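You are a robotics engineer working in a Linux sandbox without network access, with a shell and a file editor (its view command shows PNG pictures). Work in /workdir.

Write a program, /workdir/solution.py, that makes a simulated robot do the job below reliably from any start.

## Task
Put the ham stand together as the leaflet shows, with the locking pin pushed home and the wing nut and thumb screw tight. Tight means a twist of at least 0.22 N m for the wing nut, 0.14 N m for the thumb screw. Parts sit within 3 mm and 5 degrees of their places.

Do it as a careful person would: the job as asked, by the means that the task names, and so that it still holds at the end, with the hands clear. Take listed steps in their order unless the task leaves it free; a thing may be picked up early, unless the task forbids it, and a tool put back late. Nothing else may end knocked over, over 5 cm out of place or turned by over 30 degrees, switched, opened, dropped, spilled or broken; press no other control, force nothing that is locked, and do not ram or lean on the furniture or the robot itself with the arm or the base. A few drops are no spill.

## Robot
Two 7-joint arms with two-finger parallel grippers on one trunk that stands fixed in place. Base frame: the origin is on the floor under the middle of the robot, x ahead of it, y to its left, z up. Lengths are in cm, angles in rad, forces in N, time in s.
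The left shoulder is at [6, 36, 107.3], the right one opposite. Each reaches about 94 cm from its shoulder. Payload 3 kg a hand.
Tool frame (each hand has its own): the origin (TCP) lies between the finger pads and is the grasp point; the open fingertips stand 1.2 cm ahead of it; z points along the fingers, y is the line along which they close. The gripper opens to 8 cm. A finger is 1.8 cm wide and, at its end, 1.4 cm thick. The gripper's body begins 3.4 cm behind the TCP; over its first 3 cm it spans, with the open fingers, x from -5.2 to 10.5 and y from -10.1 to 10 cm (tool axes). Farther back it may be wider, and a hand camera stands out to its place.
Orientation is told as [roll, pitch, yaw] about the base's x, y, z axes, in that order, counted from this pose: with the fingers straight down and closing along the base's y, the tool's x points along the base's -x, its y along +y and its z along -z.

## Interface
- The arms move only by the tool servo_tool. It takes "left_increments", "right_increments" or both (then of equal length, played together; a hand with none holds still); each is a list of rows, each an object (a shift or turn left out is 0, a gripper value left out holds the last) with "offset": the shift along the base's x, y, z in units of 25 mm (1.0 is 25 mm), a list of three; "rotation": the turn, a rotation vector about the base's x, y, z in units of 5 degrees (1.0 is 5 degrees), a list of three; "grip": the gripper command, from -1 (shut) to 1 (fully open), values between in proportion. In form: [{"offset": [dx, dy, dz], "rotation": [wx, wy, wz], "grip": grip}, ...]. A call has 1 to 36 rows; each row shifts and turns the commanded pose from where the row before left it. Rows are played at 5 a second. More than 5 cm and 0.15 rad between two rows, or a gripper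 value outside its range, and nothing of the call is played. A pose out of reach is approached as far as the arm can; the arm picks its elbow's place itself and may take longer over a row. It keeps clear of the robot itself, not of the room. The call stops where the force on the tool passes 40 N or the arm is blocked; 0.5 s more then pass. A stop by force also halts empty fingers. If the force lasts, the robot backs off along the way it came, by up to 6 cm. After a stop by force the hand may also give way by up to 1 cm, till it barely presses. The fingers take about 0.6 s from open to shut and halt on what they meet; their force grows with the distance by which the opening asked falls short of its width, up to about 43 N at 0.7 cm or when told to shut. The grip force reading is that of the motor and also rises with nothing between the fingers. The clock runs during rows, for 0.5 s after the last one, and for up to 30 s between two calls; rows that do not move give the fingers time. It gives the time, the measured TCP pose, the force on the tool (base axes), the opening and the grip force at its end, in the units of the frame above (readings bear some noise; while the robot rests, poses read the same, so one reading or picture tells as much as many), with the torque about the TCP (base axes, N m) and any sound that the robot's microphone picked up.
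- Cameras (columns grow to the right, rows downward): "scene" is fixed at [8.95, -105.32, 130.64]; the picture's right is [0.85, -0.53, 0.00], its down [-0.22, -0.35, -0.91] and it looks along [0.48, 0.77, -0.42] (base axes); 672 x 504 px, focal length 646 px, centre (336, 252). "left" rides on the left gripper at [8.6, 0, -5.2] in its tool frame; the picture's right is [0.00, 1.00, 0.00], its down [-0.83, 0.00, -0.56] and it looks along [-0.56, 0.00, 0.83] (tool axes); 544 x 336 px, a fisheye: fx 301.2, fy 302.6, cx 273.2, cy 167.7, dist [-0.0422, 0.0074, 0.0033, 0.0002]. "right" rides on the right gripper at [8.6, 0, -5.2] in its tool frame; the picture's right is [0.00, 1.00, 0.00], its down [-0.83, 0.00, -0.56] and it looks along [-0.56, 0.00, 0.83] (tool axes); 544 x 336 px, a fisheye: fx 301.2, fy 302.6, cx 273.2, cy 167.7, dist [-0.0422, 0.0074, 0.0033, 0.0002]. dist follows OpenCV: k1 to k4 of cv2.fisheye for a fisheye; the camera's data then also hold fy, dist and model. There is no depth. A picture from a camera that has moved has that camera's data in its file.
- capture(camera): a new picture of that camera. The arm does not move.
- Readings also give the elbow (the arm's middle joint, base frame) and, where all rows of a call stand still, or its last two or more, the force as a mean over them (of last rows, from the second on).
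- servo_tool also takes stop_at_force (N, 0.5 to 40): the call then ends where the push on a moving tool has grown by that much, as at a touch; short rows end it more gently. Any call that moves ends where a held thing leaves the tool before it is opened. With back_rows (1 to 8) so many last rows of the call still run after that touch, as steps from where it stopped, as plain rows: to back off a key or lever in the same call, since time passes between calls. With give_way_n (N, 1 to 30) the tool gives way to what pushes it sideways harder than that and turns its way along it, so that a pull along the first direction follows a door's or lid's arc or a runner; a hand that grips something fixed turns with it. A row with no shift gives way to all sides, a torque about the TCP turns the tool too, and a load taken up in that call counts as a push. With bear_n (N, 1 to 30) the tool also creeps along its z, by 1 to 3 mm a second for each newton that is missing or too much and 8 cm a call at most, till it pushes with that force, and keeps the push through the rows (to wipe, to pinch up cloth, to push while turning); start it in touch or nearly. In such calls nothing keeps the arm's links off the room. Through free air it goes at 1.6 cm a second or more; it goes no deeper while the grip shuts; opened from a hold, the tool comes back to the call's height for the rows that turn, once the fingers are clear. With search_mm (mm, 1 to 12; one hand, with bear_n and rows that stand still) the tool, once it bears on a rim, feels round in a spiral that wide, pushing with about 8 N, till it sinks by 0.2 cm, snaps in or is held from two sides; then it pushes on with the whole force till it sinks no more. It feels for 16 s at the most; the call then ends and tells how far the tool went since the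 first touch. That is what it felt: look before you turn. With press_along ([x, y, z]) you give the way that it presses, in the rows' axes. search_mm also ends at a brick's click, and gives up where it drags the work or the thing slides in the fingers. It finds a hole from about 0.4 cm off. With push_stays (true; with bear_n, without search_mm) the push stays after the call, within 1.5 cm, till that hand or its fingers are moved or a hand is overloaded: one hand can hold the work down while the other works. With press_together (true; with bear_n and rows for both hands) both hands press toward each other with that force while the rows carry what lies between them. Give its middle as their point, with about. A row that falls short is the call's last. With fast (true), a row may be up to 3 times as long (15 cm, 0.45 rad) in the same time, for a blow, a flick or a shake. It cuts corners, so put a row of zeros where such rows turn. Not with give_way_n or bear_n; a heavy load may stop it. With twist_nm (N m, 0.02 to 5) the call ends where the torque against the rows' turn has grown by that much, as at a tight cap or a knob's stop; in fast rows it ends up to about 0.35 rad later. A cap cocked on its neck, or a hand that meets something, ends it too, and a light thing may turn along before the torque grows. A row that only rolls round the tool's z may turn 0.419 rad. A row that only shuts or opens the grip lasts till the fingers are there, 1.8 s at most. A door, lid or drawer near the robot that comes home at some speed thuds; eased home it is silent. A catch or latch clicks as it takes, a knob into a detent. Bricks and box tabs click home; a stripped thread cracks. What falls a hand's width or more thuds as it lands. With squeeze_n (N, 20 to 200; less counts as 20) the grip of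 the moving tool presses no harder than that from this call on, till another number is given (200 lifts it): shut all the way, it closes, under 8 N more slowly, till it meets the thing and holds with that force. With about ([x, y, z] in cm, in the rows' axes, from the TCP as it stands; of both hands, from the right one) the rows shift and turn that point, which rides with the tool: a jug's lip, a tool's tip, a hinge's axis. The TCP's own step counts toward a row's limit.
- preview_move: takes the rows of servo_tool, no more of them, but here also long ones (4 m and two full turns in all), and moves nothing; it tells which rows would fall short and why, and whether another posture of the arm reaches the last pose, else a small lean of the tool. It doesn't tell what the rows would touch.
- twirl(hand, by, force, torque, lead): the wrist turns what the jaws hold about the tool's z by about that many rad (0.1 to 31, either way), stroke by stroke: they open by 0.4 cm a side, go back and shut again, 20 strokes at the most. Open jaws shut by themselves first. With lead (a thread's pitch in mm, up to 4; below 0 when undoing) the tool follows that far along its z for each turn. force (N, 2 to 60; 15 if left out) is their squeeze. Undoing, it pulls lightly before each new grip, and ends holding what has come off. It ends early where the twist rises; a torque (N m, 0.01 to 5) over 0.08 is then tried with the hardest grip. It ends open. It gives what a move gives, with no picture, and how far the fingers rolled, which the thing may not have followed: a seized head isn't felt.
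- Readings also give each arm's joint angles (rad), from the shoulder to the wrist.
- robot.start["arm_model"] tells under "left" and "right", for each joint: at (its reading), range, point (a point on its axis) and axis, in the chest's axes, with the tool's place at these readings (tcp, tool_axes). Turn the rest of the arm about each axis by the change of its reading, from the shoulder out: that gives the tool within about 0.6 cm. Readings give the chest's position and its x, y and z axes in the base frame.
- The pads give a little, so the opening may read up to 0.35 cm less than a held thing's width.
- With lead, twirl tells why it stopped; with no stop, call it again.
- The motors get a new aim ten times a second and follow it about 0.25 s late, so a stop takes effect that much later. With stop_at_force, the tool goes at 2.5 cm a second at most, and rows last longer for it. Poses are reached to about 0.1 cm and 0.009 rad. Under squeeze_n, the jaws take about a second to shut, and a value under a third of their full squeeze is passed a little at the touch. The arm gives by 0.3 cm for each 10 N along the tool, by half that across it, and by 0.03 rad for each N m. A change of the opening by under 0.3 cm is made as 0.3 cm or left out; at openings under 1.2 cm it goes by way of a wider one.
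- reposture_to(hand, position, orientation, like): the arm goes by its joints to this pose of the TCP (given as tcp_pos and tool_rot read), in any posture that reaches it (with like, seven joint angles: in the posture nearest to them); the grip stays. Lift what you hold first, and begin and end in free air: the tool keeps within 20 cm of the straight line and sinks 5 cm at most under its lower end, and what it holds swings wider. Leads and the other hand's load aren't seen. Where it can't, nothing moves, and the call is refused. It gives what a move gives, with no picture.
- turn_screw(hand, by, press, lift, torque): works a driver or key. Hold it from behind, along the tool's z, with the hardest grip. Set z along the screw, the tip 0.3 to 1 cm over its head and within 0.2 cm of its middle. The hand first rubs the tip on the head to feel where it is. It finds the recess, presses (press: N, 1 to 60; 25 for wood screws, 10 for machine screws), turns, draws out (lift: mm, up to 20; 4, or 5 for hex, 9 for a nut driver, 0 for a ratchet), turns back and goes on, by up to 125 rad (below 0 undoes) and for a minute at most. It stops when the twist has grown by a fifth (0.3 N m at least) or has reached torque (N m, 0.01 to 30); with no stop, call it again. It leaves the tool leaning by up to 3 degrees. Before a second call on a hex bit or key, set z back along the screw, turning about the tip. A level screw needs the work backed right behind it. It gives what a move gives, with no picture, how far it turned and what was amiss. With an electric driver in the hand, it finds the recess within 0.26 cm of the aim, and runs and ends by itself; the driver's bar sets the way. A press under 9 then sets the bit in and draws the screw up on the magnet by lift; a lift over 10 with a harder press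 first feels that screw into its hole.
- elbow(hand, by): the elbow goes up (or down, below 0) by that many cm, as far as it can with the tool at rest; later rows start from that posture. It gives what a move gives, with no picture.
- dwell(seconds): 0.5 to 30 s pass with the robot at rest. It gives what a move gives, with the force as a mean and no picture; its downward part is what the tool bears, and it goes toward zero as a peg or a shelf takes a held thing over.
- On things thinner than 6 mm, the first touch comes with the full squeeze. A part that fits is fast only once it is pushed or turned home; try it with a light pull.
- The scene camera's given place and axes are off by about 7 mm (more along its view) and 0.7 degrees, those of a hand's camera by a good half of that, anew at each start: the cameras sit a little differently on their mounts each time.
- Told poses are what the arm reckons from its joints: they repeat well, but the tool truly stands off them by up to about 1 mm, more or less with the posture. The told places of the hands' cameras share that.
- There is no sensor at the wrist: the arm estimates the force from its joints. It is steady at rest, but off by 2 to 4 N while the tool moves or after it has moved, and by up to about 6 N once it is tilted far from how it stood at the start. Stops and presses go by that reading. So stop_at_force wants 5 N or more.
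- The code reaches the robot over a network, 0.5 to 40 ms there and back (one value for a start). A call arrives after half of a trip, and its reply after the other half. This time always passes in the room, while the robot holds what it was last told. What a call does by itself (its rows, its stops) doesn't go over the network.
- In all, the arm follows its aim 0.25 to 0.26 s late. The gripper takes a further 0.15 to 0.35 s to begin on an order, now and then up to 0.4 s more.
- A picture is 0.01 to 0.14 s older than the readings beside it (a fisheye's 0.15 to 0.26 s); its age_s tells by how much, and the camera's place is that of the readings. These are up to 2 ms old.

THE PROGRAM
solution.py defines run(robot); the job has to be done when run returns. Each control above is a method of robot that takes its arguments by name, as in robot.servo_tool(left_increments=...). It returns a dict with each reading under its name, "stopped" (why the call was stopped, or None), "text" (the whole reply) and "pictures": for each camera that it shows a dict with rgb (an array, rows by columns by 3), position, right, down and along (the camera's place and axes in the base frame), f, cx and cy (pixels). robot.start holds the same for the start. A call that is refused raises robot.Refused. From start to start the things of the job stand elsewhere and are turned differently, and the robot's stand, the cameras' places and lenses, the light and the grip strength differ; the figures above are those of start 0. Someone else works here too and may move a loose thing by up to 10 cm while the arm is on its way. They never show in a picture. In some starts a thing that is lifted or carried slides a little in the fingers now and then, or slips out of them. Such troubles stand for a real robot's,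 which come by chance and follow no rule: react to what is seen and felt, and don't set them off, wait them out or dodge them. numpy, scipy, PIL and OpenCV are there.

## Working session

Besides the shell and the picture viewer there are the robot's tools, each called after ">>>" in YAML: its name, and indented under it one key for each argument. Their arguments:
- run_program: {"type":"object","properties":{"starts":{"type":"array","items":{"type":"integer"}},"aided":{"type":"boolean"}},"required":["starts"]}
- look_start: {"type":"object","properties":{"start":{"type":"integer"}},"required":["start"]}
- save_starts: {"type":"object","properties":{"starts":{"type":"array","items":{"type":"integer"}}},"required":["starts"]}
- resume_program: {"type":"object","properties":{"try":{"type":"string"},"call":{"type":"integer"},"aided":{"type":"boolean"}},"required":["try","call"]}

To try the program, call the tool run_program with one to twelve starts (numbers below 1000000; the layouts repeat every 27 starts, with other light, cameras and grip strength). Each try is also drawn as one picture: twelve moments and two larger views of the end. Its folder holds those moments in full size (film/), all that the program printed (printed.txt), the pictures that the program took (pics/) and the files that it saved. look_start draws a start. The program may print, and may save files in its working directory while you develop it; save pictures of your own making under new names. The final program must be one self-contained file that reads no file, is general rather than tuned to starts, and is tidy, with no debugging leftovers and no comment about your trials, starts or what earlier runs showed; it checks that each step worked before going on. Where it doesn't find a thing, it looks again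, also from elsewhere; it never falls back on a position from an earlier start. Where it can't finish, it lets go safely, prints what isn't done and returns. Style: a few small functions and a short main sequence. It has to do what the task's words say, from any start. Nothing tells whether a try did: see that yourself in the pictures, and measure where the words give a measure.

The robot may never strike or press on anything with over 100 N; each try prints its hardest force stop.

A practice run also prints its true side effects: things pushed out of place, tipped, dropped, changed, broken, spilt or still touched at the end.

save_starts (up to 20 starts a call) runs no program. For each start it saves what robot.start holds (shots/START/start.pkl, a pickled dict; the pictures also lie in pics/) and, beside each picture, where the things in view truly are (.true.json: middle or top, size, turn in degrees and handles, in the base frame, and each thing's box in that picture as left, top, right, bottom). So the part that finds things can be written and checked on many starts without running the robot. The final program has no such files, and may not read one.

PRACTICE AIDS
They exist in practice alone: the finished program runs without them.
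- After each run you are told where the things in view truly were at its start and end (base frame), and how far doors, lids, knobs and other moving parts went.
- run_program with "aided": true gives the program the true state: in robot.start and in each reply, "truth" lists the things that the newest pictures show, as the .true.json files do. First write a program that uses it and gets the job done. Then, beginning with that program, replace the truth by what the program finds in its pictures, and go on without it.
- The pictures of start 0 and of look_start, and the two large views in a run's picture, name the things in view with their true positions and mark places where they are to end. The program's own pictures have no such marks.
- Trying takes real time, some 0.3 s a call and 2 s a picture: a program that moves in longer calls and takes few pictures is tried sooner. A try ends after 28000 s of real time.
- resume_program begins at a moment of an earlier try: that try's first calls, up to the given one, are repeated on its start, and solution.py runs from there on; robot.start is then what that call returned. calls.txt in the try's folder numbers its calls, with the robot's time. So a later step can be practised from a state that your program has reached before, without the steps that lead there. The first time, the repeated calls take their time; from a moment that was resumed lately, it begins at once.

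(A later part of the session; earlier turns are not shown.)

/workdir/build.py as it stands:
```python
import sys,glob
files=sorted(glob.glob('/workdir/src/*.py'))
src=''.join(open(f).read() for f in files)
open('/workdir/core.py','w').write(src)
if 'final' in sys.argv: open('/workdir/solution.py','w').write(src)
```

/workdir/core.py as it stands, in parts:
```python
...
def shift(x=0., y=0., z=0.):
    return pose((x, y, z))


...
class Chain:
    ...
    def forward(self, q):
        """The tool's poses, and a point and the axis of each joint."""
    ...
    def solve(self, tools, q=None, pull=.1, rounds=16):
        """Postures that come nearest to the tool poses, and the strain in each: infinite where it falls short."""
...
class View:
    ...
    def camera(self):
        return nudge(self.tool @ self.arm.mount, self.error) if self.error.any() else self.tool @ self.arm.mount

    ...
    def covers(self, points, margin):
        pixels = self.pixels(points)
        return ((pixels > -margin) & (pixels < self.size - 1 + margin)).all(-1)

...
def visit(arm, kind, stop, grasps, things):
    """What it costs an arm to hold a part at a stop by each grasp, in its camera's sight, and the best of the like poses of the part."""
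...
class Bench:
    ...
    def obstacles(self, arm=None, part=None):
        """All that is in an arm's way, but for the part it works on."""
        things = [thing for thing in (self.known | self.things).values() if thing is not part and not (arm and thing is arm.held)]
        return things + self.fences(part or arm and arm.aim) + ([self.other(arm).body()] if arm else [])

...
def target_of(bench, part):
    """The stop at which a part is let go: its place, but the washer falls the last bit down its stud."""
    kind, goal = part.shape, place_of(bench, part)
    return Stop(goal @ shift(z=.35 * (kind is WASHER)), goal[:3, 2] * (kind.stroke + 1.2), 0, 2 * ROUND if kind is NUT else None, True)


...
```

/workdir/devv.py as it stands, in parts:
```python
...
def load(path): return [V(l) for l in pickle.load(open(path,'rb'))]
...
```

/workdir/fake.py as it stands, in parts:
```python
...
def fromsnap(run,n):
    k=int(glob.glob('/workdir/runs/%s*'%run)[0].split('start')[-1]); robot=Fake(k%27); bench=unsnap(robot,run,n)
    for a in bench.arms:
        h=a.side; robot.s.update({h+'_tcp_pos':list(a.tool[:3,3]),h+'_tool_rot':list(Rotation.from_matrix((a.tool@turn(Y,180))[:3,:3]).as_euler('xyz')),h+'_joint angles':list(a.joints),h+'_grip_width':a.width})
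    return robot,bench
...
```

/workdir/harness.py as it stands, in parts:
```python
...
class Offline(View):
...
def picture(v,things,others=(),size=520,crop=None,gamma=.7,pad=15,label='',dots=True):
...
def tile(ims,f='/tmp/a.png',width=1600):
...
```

```bash
cd /workdir; for s in 1042 1043 1046 1033; do echo "== $s"; grep RESULT runs/050_start$s/trace.txt | sed 's/RESULT //' | cut -c1-150; done
```

```text
== 1042
 142  328  430 Trouble: the second block has slipped out
 359  742  987 upright dropped at [-9.3  8.  17.8]
 359  742  987 Trouble: the upright has slipped out
 411  883 1151 upright found [-9.3  8.  14.5] tilt 0 true [[-9.3, 8.0, 14.4]] cost 0
 428  912 1182 upright recovered after 1
 554 1108 1512 washer dropped at [ 9.6 -7.4  8.6]
 554 1108 1512 Trouble: the washer has slipped out
 608 1248 1671 washer found [ 8.7 -7.3  2.1] tilt 23 true [[8.6, -7.3, 2.0]] cost 7
 622 1276 1705 Trouble: the washer has slipped out
 677 1430 1873 washer found [ 8.6 -6.4  2. ] tilt 21 true [[8.5, -6.4, 2.0]] cost 5
 691 1464 1914 Trouble: the jaws missed the washer
 744 1608 2070 washer found [ 7.9 -7.3  1.6] tilt 1 true [[7.8, -7.3, 1.6]] cost 8
 756 1637 2108 washer recovered after 3
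 758 1642 2117 washer dropped at [11.8 -4.8 17.1]
 758 1642 2117 Trouble: the washer has slipped out
 821 1816 2305 washer found [10.9 -1.7  1.6] tilt 1 true [[10.8, -1.7, 1.6]] cost 7
 834 1846 2342 Trouble: the jaws missed the washer
 889 1997 2510 washer found [11.  -1.2  1.6] tilt 0 true [[11.0, -1.2, 1.6]] cost 6
 905 2026 2548 washer recovered after 2
 976 2194 2759 wing nut dropped at [21.3 -1.  27.1]
 976 2194 2759 Trouble: the wing nut has slipped out
1029 2327 2916 wing nut found [22.7 -0.3  8.4] tilt 16 true [[22.6, -0.4, 8.1]] cost 1
1048 2377 2976 wing nut recovered after 1
1050 2382 2983 wing nut dropped at [18.7 -2.6 22.3]
1050 2382 2983 Trouble: the wing nut has slipped out
1113 2570 3210 wing nut found [16.9  3.4  2.8] tilt 16 true [[16.8, 3.5, 2.7]] cost inf
1118 2618 3363 stroke push left tilt 15 left 4.3 stopped
1137 2671 3438 wing nut dislodge True [ 0.  -1.1  0. ] true [[16.8, 2.4, 2.7]] cost inf
1141 2709 3600 stroke push left tilt 30 left 0.1 
1151 2731 3632 wing nut dislodge True [-0.4 -3.4 -0.2] true [[16.5, -1.1, 2.5]] cost inf
1155 2768 3790 stroke push left tilt 0 left 0.1 
1166 2798 3828 wing nut dislodge True [ 0.5 -1.8  0. ] true [[17.0, -2.9, 2.5]] cost inf
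1211 2920 4090 wing nut recovered after 1
1285 3077 4278 thumb screw dropped at [25.1  3.1 29.1]
1285 3077 4278 Trouble: the thumb screw has slipped out
1389 3338 4570 Trouble: the thumb screw is not in sight
== 1043
  93  267  358 first block dropped at [15.6 10.7  7.8]
  93  267  358 Trouble: the first block has slipped out
 174  524  664 first block found [14.4  7.5  3.2] tilt 69 true [[4.6, 10.0, 3.6], [12.5, 10.0, 7.1], [14.5, 7.6, 3.2]] cost 0
 188  553  700 first block recovered after 1
 285  705  901 second block dropped at [44.6 -1.1  7.8]
 285  705  901 Trouble: the second block has slipped out
 336  834 1051 second block found [49.7  4.2  4.1] tilt 89 true [[4.6, 10.0, 7.1], [12.5, 10.0, 7.1], [14.6, 7.6, 6.7], [23.0, -7.4, 9.4], [53.4, -7.3
 352  856 1076 second block recovered after 1
 418  953 1211 spike dropped at [52.8 -2.8  6.3]
 418  953 1211 Trouble: the spike has slipped out
 469 1084 1366 spike found [53.5 -1.5  4.1] tilt 48 true [[53.6, -1.5, 4.0]] cost 3
 482 1111 1398 spike recovered after 1
 483 1115 1404 Trouble: the spike has slipped out
 612 1363 1717 Trouble: the left arm cannot reach
 690 1548 1937 Trouble: the left arm cannot reach
 706 1576 1974 dish FAILED [[-10.7, -7.6, 2.4], [-8.9, 23.6, 1.8], [32.1, 23.6, 1.8]]
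== 1046
  81  234  324 first block dropped at [52.4 -4.5  7.6]
  81  234  324 Trouble: the first block has slipped out
 132  353  452 first block found [53.3 -4.7  6. ] tilt 0 true [[4.5, 9.9, 3.6], [12.6, 9.9, 7.1], [52.7, -4.7, 5.9], [53.3, -4.6, 5.9]] cost 0
 144  373  476 first block recovered after 1
 398  744 1046 washer dropped at [26.6 -5.  24.9]
 398  744 1046 Trouble: the washer has slipped out
 478  941 1274 washer found [ 19.6 -12.1   0.2] tilt 1 true [[19.6, -12.1, 0.2]] cost 21
 494  985 1343 washer recovered after 1
 496  991 1355 washer dropped at [18.2 -8.9 26.3]
 496  991 1355 Trouble: the washer has slipped out
 547 1114 1504 washer found [18.  -9.9  1.1] tilt 58 true [[18.0, -9.9, 1.1]] cost 17
 560 1158 1566 washer recovered after 1
 630 1322 1771 wing nut dropped at [21.  -2.9 31.1]
 630 1322 1771 Trouble: the wing nut has slipped out
 691 1493 1975 wing nut found [18.2 -4.8  1.1] tilt 78 true [[18.2, -4.8, 1.1]] cost inf
 697 1546 2177 stroke drag left tilt 15 left 0.1 
 708 1578 2216 wing nut dislodge True [-0.   8.9  0. ] true [[18.1, 4.1, 1.1]] cost inf
 714 1630 2424 stroke drag left tilt 30 left 0.8 
 725 1661 2463 wing nut dislodge True [ 3.9  1.5 -0.3] true [[22.0, 5.6, 0.8]] cost inf
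 730 1711 2667 stroke push left tilt 15 left 0.0 
 741 1742 2707 wing nut dislodge True [ 2.4  1.1 -0. ] true [[24.4, 6.6, 0.8]] cost inf
 745 1783 2883 stroke push right tilt 15 left 0.1 
 756 1808 2920 wing nut dislodge True [ 1.8  0.3 -0. ] true [[26.3, 7.0, 0.8]] cost inf
 756 1808 3092 wing nut dislodge False [0. 0. 0.] true [[26.3, 7.0, 0.8]] cost inf
 756 1808 3092 Trouble: there is no way to grasp the wing nut and carry it to its place
 807 1973 3281 wing nut found [26.3  7.   0.8] tilt 95 true [[26.3, 7.0, 0.8]] cost inf
 807 1973 3424 wing nut dislodge False [0. 0. 0.] true [[26.3, 7.0, 0.8]] cost inf
 807 1973 3424 Trouble: there is no way to grasp the wing nut and carry it to its place
 856 2135 3608 wing nut found [26.3  7.   0.8] tilt 96 true [[26.3, 7.0, 0.8]] cost inf
 856 2135 3763 wing nut dislodge False [0. 0. 0.] true [[26.3, 7.0, 0.8]] cost inf
 856 2135 3763 Trouble: there is no way to grasp the wing nut and carry it to its place
 857 2169 3789 wing nut FAILED [[26.3, 7.0, 0.8]]
 912 2293 3937 thumb screw dropped at [14.6 -3.2  6.4]
 912 2293 3937 Trouble: the thumb screw has slipped out
 954 2401 4060 thumb screw found [14.5 -3.5  2.4] tilt 1 true [[14.5, -3.5, 2.5]] cost 0
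 970 2421 4086 thumb screw recovered after 1
 972 2426 4093 thumb screw dropped at [12.6 -2.4 10.5]
 972 2426 4093 Trouble: the thumb screw has slipped out
1023 2551 4233 thumb screw found [10.8 -2.   3.5] tilt 4 true [[10.8, -2.0, 3.5]] cost 0
1035 2572 4259 thumb screw recovered after 1
== 1033
 110  273  375 first block dropped at [43.7 -5.8 10. ]
 110  273  375 Trouble: the first block has slipped out
 211  546  742 Trouble: the first block is not in sight
 311  821 1118 Trouble: the first block is not in sight
 413 1122 1534 Trouble: the first block is not in sight
 416 1137 1547 first block FAILED [[4.4, 9.9, 3.6], [12.5, 9.9, 7.1], [-0.0, -11.0, 8.0], [46.1, -19.1, -0.8], [54.4, -68.5, -78.9]]
```

```bash
cd /workdir; awk '$1>=483' runs/050_start1043/trace.txt | grep -v "fit@\|cal \[" | cut -c1-220 | head -60
```

```text
 483 1115 1404    [483 servo_tool] stopped in row 12 (right hand): the held thing left the tool; the commanded pose is now the measured one
 483 1115 1404 RESULT Trouble: the spike has slipped out
 483 1115 1404    at run:44 work:1868 install:1853 stand_in:1554 offer:1547 fetch:1519 put_down:1402 hover:15 hover:1373 travel:998 travel:602 follow:18 follow:497 play:490 note:486
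 483 1115 1404    arm left [ 36.  52. 116.] [ 0. -0. -1.] [-0.913, -0.745, 0.321, 2.478, 0.222, 1.386, -0.717]
 483 1115 1404    arm right [ 69.3 -12.5  90.6] [ 0.22 -0.33 -0.92] [-0.124, 0.682, 0.675, 1.703, -0.983, 1.059, -1.803]
 483 1115 1404 == snap 483 trouble
 486 1124 1412 stock ('spike',)
 529 1229 1539    close spike 0.42 [ 69.7 -16.8  83.6]
 535 1242 1555 == snap 535 stock
 535 1242 1555 INSTALL spike
 535 1242 1556   pick spike right cost 8.6 w2.36 at [0.92 0.   2.8 ] z [-0.97  0.   -0.26] to [64.  4. 83.]
 549 1267 1581    shut right 2.26 41.3 [0.4, -0.6, -0.8]
 552 1270 1586    held 2.26 tilt 16
 565 1293 1625   pick spike right cost 0.8 w2.36 at [0.   0.   2.95] z [ 0.  0. -1.] to [ 69. -26.  81.]
 578 1314 1646    shut right 2.29 41.2 [-0.8, -1.5, -0.8]
 581 1317 1652    held 2.29 tilt 2
 594 1333 1680    [594 servo_tool] stopped in row 10 (right hand): force; 
 595 1335 1684    bear right 5  [-0.01 -0.02 -0.1 ] [-0.  -0.2 -0. ] [[2.8, -1.8, 4.2]] [-0.03  0.05  0.32]
 595 1335 1684    lowered [0. 0. 0.] [0. 0. 0.]
 599 1339 1690    inspected [-0.02  0.05  1.04]
 599 1339 1690 == snap 599 spike
 599 1339 1690 INSTALL dish
 599 1339 1691   pick dish left cost 3.0 w7.00 at [0. 0. 2.] z [ 0.  0. -1.] to [ 69. -14.  82.]
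 609 1360 1712    shut left 6.96 40.6 [-1.0, 0.3, -0.5]
 612 1363 1717    held 6.96 tilt 1
 612 1363 1717 RESULT Trouble: the left arm cannot reach
 612 1363 1717    at run:44 work:1868 install:1853 stand_in:1554 offer:1548 hover:15 hover:1373 travel:998 travel:596
 612 1363 1717    arm left [63.6 37.4 86.9] [-0.02  0.01 -1.  ] [-0.187, 0.391, 0.164, 2.11, -0.12, 0.667, -1.503]
 612 1363 1717    arm right [ 36.1 -52.  115.9] [ 0.   -0.01 -1.  ] [-0.517, -0.703, 0.024, 2.489, 0.01, 1.351, -0.497]
 612 1363 1717 == snap 612 trouble
 620 1379 1746    [620 servo_tool] stopped in row 6 (left hand): force; 
 627 1390 1757 stock ('dish',)
 670 1502 1887    close dish 0.46 [63.6 37.6 81.5]
 677 1523 1911 == snap 677 stock
 677 1523 1911 INSTALL dish
 677 1523 1911   pick dish left cost 3.3 w7.00 at [0. 0. 2.] z [ 0.  0. -1.] to [ 69. -14.  82.]
 687 1545 1932    shut left 6.96 40.8 [-2.2, 1.2, 0.8]
 690 1548 1937    held 6.96 tilt 3
 690 1548 1937 RESULT Trouble: the left arm cannot reach
 690 1548 1937    at run:44 work:1868 install:1853 stand_in:1554 offer:1548 hover:15 hover:1373 travel:998 travel:596
 690 1548 1937    arm left [63.6 37.6 86.8] [ 0.05  0.02 -1.  ] [-0.337, 0.386, 0.305, 2.159, -0.232, 0.578, 1.712]
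 690 1548 1937    arm right [ 36. -52. 116.] [ 0.    0.01 -1.  ] [0.175, -0.822, -0.497, 2.47, -0.354, 1.435, -0.133]
 690 1548 1937 == snap 690 trouble
 699 1564 1962    [699 servo_tool] stopped in row 5 (left hand): force; 
 706 1576 1974 RESULT dish FAILED [[-10.7, -7.6, 2.4], [-8.9, 23.6, 1.8], [32.1, 23.6, 1.8]]
 706 1576 1974 clock 1576 real 1974
```

```bash
cd /workdir; awk '$1>=608 && $1<=905' runs/050_start1042/trace.txt | grep -v "cal \[\|snap\|   arm " | cut -c1-200 | head -70; grep -n "passed\|40 N\|blocked" runs/050_start1042/trace.txt | cut -c1-250 | head
```

```text
 608 1248 1671 RESULT washer found [ 8.7 -7.3  2.1] tilt 23 true [[8.6, -7.3, 2.0]] cost 7
 608 1248 1671 INSTALL washer
 608 1248 1679   pick washer right cost 12.7 w2.45 at [0.   0.   1.35] z [ 0.  0. -1.] to [ 72.  -9. 102.]
 612 1266 1693     fit@check v127 washer 0.58 d[ 0.04  0.05 -0.03] [-0.1  0.  -1. ] e[ 0.1 -0.   0.1]
 621 1275 1703    shut right 2.23 24.0 [0.7, -1.6, -0.3]
 622 1276 1705    [622 servo_tool] stopped in row 2 (right hand): the held thing left the tool; the commanded pose is now the measured one
 622 1276 1705 RESULT Trouble: the washer has slipped out
 622 1276 1705    at run:44 work:1868 install:1853 stand_in:1554 offer:1547 fetch:1516 pick:1339 move:34 move:503 follow:18 follow:497 play:490 note:486
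 626 1289 1716 stock ('washer',)
 660 1379 1818     fit@find_tops v137 base 0.58 d[ 0.   -0.04  0.01] [0.1 0.  0. ] e[-0.  0.  0.]
 670 1409 1849     fit@scrutinize v140 washer 0.23 d[ 0.6  -0.15 -0.38] [-1.3  2.9 -0.2] e[-0.2 -0.3  0.6]
 670 1409 1850    close washer 0.52 [65.1  8.3 81.8]
 677 1430 1873 RESULT washer found [ 8.6 -6.4  2. ] tilt 21 true [[8.5, -6.4, 2.0]] cost 5
 677 1430 1873 INSTALL washer
 677 1430 1881   pick washer left cost 15.1 w2.45 at [0.47 0.   1.22] z [-0.5   0.   -0.87] to [ 72.  -9. 102.]
 682 1454 1901     fit@check v143 washer 0.54 d[-0.01 -0.02 -0.  ] [-0.  -0.1  4.7] e[ 0.  -0.1  0. ]
 689 1462 1910    [689 servo_tool] stopped in row 2 (left hand): the force on the tool passed its limit at 42 N (the readings are from after the stop); the commanded pose is now the measured one
 691 1464 1914    shut left 0.0 18.0 [-14.2, 2.2, 17.8]
 691 1464 1914 RESULT Trouble: the jaws missed the washer
 691 1464 1914    at run:44 work:1868 install:1853 stand_in:1554 offer:1547 fetch:1516 pick:1338 take:1321 seize:1311
 694 1474 1924 stock ('washer',)
 727 1555 2014     fit@find_tops v153 base 0.58 d[ 0.   -0.01 -0.  ] [0.1 0.  0.1] e[-0.  0. -0.]
 737 1587 2045     fit@scrutinize v156 washer 0.18 d[-0.36  0.09 -0.07] [ 3.3  0.9 -5.8] e[ 0.6 -0.7  0.4]
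 737 1587 2047    close washer 0.56 [64.2  9.  81.4]
 744 1608 2070 RESULT washer found [ 7.9 -7.3  1.6] tilt 1 true [[7.8, -7.3, 1.6]] cost 8
 744 1608 2070 INSTALL washer
 744 1608 2077   pick washer right cost 13.5 w2.45 at [0.   0.   1.35] z [ 0.  0. -1.] to [ 72.  -9. 102.]
 748 1628 2094     fit@check v159 washer 0.70 d[0.04 0.07 0.01] [ 0.1  0.  -0. ] e[ 0. -0.  0.]
 753 1634 2101    shut right 2.23 23.9 [0.3, -1.4, -0.2]
 756 1637 2107     fit@refit_held v160 washer 0.50 d[ 0.01 -0.02  0.02] [ 1.2  0.  -0. ] e[-0.   0.1  0.1]
 756 1637 2107     fit@refit_held v160 washer 0.50 d[0. 0. 0.] [0. 0. 0.] e[-0.   0.1  0.1]
 756 1637 2108     fit@refit_held v160 washer 0.51 d[0. 0. 0.] [0. 0. 0.] e[-0.   0.1  0.1]
 756 1637 2108    held 2.23 tilt 1
 756 1637 2108 RESULT washer recovered after 3
 757 1641 2116    [757 servo_tool] heard: thud | stopped in row 17 (right hand): the held thing left the tool; the commanded pose is now the measured one
 758 1642 2117    shut right 0.0 18.3 [0.7, -0.3, -0.1]
 758 1642 2117 RESULT washer dropped at [11.8 -4.8 17.1]
 758 1642 2117 RESULT Trouble: the washer has slipped out
 758 1642 2117    at run:44 work:1868 install:1853 stand_in:1554 offer:1548 hover:15 hover:1373 travel:998 travel:602 follow:24
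 761 1653 2125 stock ('washer',)
 795 1744 2225     fit@find_tops v170 base 0.59 d[-0.07 -0.02  0.01] [ 0.  -0.  -0.1] e[-0.  0.  0.]
 805 1776 2258     fit@scrutinize v173 washer 0.16 d[-0.01 -0.36 -0.24] [-3.2  0.7  0.2] e[-3.6 -0.3 12.3]
 805 1776 2259    close washer 0.14 [68.5  5.3 82.8]
 814 1796 2280     fit@scrutinize v176 washer 0.71 d[ 0.02  0.01 -0.04] [ 2.3 -0.2 -0.2] e[-0. -0. -0.]
 814 1796 2282    close washer 0.71 [69.8  6.1 81.4]
 821 1816 2305 RESULT washer found [10.9 -1.7  1.6] tilt 1 true [[10.8, -1.7, 1.6]] cost 7
 821 1816 2305 INSTALL washer
 821 1816 2313   pick washer right cost 12.6 w2.45 at [0.   0.   1.35] z [ 0.  0. -1.] to [ 72.  -9. 102.]
 826 1838 2333     fit@check v179 washer 0.51 d[ 0.03  0.01 -0.03] [0. 0. 0.] e[ 0. -0.  0.]
 834 1846 2342    shut right 0.0 16.8 [0.0, -0.9, 3.7]
 834 1846 2342 RESULT Trouble: the jaws missed the washer
 834 1846 2342    at run:44 work:1868 install:1853 stand_in:1554 offer:1547 fetch:1516 pick:1338 take:1321 seize:1311
 838 1861 2356 stock ('washer',)
 871 1943 2451     fit@find_tops v189 base 0.56 d[-0.01 -0.02 -0.01] [0. 0. 0.] e[-0.  0. -0.]
 882 1976 2484     fit@scrutinize v192 washer 0.48 d[ 0.45 -0.21 -0.  ] [ 0.4 -0.5  0.6] e[-0. -0.  0.]
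 882 1976 2486    close washer 0.48 [70.3  5.9 81.4]
 889 1997 2510 RESULT washer found [11.  -1.2  1.6] tilt 0 true [[11.0, -1.2, 1.6]] cost 6
 889 1997 2510 INSTALL washer
 889 1997 2518   pick washer right cost 11.9 w2.45 at [0.   0.   1.35] z [ 0.  0. -1.] to [ 72.  -9. 102.]
 893 2016 2533     fit@check v195 washer 0.48 d[ 0.06  0.03 -0.01] [ 0. -0. -0.] e[0. 0. 0.]
 902 2024 2541    shut right 2.23 24.2 [1.0, -1.1, 0.5]
 905 2026 2548     fit@refit_held v196 washer 0.58 d[-0.02 -0.04 -0.04] [-0.7 -0.1 -0. ] e[0.1 0.1 0. ]
 905 2026 2548     fit@refit_held v196 washer 0.58 d[0. 0. 0.] [0. 0. 0.] e[0.1 0.1 0. ]
 905 2026 2548     fit@refit_held v196 washer 0.59 d[0. 0. 0.] [0. 0. 0.] e[0.1 0.1 0. ]
 905 2026 2548    held 2.23 tilt 0
 905 2026 2548 RESULT washer recovered after 2
 905 2026 2548    at run:44 work:1868 install:1853 stand_in:1554 offer:1548 hover:14
326: 689 1462 1910    [689 servo_tool] stopped in row 2 (left hand): the force on the tool passed its limit at 42 N (the readings are from after the stop); the commanded pose is now the measured one
```

```bash
cd /workdir; cat > x34.py <<'E'
from fake import *
for n in (612,690):
    robot,b=fromsnap('050_start1043',n); arm=b.arms[0]; part=arm.held; t=target_of(b,part); c=arm.chain
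    cost,like=visit(arm,part.shape,t,[arm.leg.grasp],b.obstacles(arm)); print(cost, np.round(gap(inv(arm.leg.grasp.tool),arm.hold),3))
    for name,hold in (('nominal',inv(arm.leg.grasp.tool)),('real',arm.hold)):
        for way in (0*t.way,t.way):
            to=shift(*way)@like[0]@inv(hold); q0=c.solve((to@shift(z=BACK))[None]); q,s=c.solve(to[None],q0[0],pull=0); print(name,q0[1].round(2),q.round(2),s.round(2),np.round(gap(c.forward(q)[0][0],to),2))
print(c.low.round(2),c.high.round(2),robot.start['arm_model']['left']['range'])
print([round(visit(a,part.shape,t,part.shape.grasps,b.obstacles(None,part))[0].min(),1) for a in b.arms])
E
OMP_NUM_THREADS=1 python x34.py; cat runs/0[234]*/trace.txt | grep -o "   arm [a-z]* .*" | python -c "
import sys,re
v=[eval(l[l.rindex('['):]) for l in sys.stdin]
print(sorted(round(x[3],2) for x in v)[:10])"; grep -l "cannot reach" runs/*/printed.txt runs/*/trace.txt | head -20
```

```text
[1.912] [ 0.017 -0.041 -0.023 -0.004 -0.02   0.   ]
nominal [inf] [[ 0.67  1.24 -0.    0.67  0.    1.23 -0.93]] [0.93] [ 0. -0. -0.  0.  0. -0.]
nominal [1.02] [[ 0.67  1.21  0.    0.68  0.    1.25 -0.93]] [0.88] [ 0. -0. -0.  0.  0. -0.]
real [inf] [[ 0.68  1.25 -0.01  0.65 -0.    1.25 -0.92]] [inf] [ 0.23 -0.18  0.12  0.    0.    0.  ]
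real [inf] [[ 0.68  1.22 -0.01  0.65 -0.    1.28 -0.92]] [inf] [ 0.2  -0.16  0.12  0.    0.    0.  ]
[1.962] [-0.023  0.069 -0.112 -0.024 -0.01   0.015]
nominal [inf] [[ 0.67  1.24 -0.    0.66 -0.    1.24 -0.93]] [0.98] [ 0. -0. -0.  0.  0.  0.]
nominal [inf] [[ 0.67  1.21 -0.    0.67 -0.    1.26 -0.93]] [0.93] [ 0. -0. -0.  0.  0.  0.]
real [inf] [[ 0.67  1.25  0.    0.65  0.    1.26 -0.92]] [inf] [ 0.33 -0.26  0.18  0.    0.   -0.  ]
real [inf] [[ 0.67  1.22  0.    0.65  0.    1.29 -0.92]] [inf] [ 0.31 -0.24  0.17  0.    0.   -0.  ]
[-2.66 -1.63 -1.36  0.65 -1.96  0.32 -3.53] [2.66 1.63 1.36 2.89 1.96 2.97 1.96] [[-2.86234, 2.86234], [-1.72788, 1.72788], [-2.86234, 2.86234], [0.10472, 3.03687], [-2.86234, 2.86234], [-0.57596, 3.12414], [-3.64774, 2.07694]]
[np.float64(1.5), np.float64(1.0)]
[0.8, 1.0, 1.03, 1.08, 1.29, 1.81, 2.18, 2.18, 2.18, 2.3]
runs/040_start262/printed.txt
runs/050_start1043/trace.txt
```

```bash
cd /workdir; awk '$1>=1285' runs/050_start1042/trace.txt | grep -v "   arm " | cut -c1-170 | head -30; cat v1.py; cat > x35.py <<'E'
from harness import *
L=pickle.load(open('/workdir/runs/050_start1042/log.pkl','rb')); ids=[i for i,l in enumerate(L) if l['n']>1290]; print(ids[0],ids[-1])
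p=np.array([81.5,13.1,81.9]); ims=[]
for i in ids:
    v=Offline(L[i])
    if v.covers(p[None],-10).all(): ims.append(picture(v,[],size=260,crop=[p+np.array([[3,3,2],[-3,-3,-1],[3,-3,2],[-3,3,-1]])],dots=False,label='%d d%.0f'%(i,np.linalg.norm(v.camera[:3,3]-p))))
tile(ims[:18])
E
OMP_NUM_THREADS=1 python x35.py
```

```text
1285 3077 4278    shut left 0.0 18.7 [-0.5, -0.6, -0.4]
1285 3077 4278 RESULT thumb screw dropped at [25.1  3.1 29.1]
1285 3077 4278 RESULT Trouble: the thumb screw has slipped out
1285 3077 4278    at run:44 work:1868 install:1853 drive_in:1803 offer:1548 hover:15 hover:1373 travel:998 travel:602 follow:24
1285 3077 4278 == snap 1285 trouble
1288 3087 4288 stock ('thumb screw',)
1321 3167 4381     fit@find_tops v296 base 0.56 d[-0.01 -0.01  0.01] [0.  0.  0.1] e[-0.  0.  0.]
1321 3167 4382    cal [0.62 0.56 0.53 0.52 0.53 0.49 0.58 0.62 0.54] boa[-0.  -0.1 -0. ] bas[-0.  0.  0.] fir[-0.  -0.   0.1] sec[-0.  -0.   0.1] spi[ 0. -0.  0.] dis[-0.
1331 3190 4406     fit@scrutinize v299 thumb screw 0.25 d[0.08 0.13 0.55] [-10.7  12.    0.4] e[ -7.3 -24.5  30.3]
1331 3190 4408    close thumb screw 0.25 [ 73.8 -11.7 110.2]
1341 3222 4438     fit@scrutinize v302 thumb screw 0.21 d[ 0.91  0.5  -0.96] [ -6.3 -14.2   8.7] e[  2.4 -16.6  -2. ]
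1341 3222 4440    close thumb screw 0.31 [82.8 -6.5 80.7]
1350 3239 4456     fit@scrutinize v305 thumb screw 0.21 d[-0.53 -0.28  1.15] [ 1.8 -0.8  0.4] e[  0.2 -16.1   0.4]
1350 3239 4459    close thumb screw 0.25 [82.6 -6.5 80.7]
1362 3282 4505     fit@scrutinize v308 thumb screw 0.32 d[0.03 0.03 0.01] [-0.8 -2.1 -0.7] e[-0.1  0.   0.1]
1362 3282 4508    close thumb screw 0.32 [81.6 14.9 80.8]
1371 3301 4526     fit@scrutinize v311 thumb screw 0.19 d[-0.13  0.49 -0.38] [-15.4   0.1  10.3] e[-22.5 -10.1   0.1]
1371 3301 4529    close thumb screw 0.21 [60.9  4.7 82. ]
1380 3320 4548     fit@scrutinize v314 thumb screw 0.18 d[ 0.88 -0.63  0.14] [ 5.5 -1.9 -6.4] e[-19.5  -9.9   0.3]
1380 3320 4551    close thumb screw 0.25 [60.6  2.4 85.4]
1389 3338 4567     fit@scrutinize v317 thumb screw 0.18 d[ 0.38 -0.06  0.55] [ -4.5 -13.4  -0.6] e[-19.6 -10.6   1. ]
1389 3338 4570    close thumb screw 0.22 [60.6  0.4 79.8]
1389 3338 4570 RESULT Trouble: the thumb screw is not in sight
1389 3338 4570    at run:44 work:1861 take_stock:1264 locate:1216
1389 3338 4570 == snap 1389 trouble
1392 3351 4580 clock 3351 real 4580
from harness import *
L=getlog(sys.argv[1]); ims=[]; size=int(sys.argv[3]) if len(sys.argv)>3 else 530
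for i in eval(sys.argv[2]):
    l=L[i]; v=Offline(l); T=things_of(l); f=[T[k] for k in l.get('fits',{}) if k in T]
    crop=[t for t in f if t.name not in('base','board','upright')] if len(sys.argv)>4 else None
    ims.append(picture(v,f,T.values(),size,crop or None,pad=int(sys.argv[4]) if len(sys.argv)>4 else 0,label='%d n%d %s %s'%(i%len(L),l['n'],l['side'],l['tag'])))
tile(ims); print(len(L))
287 317
```

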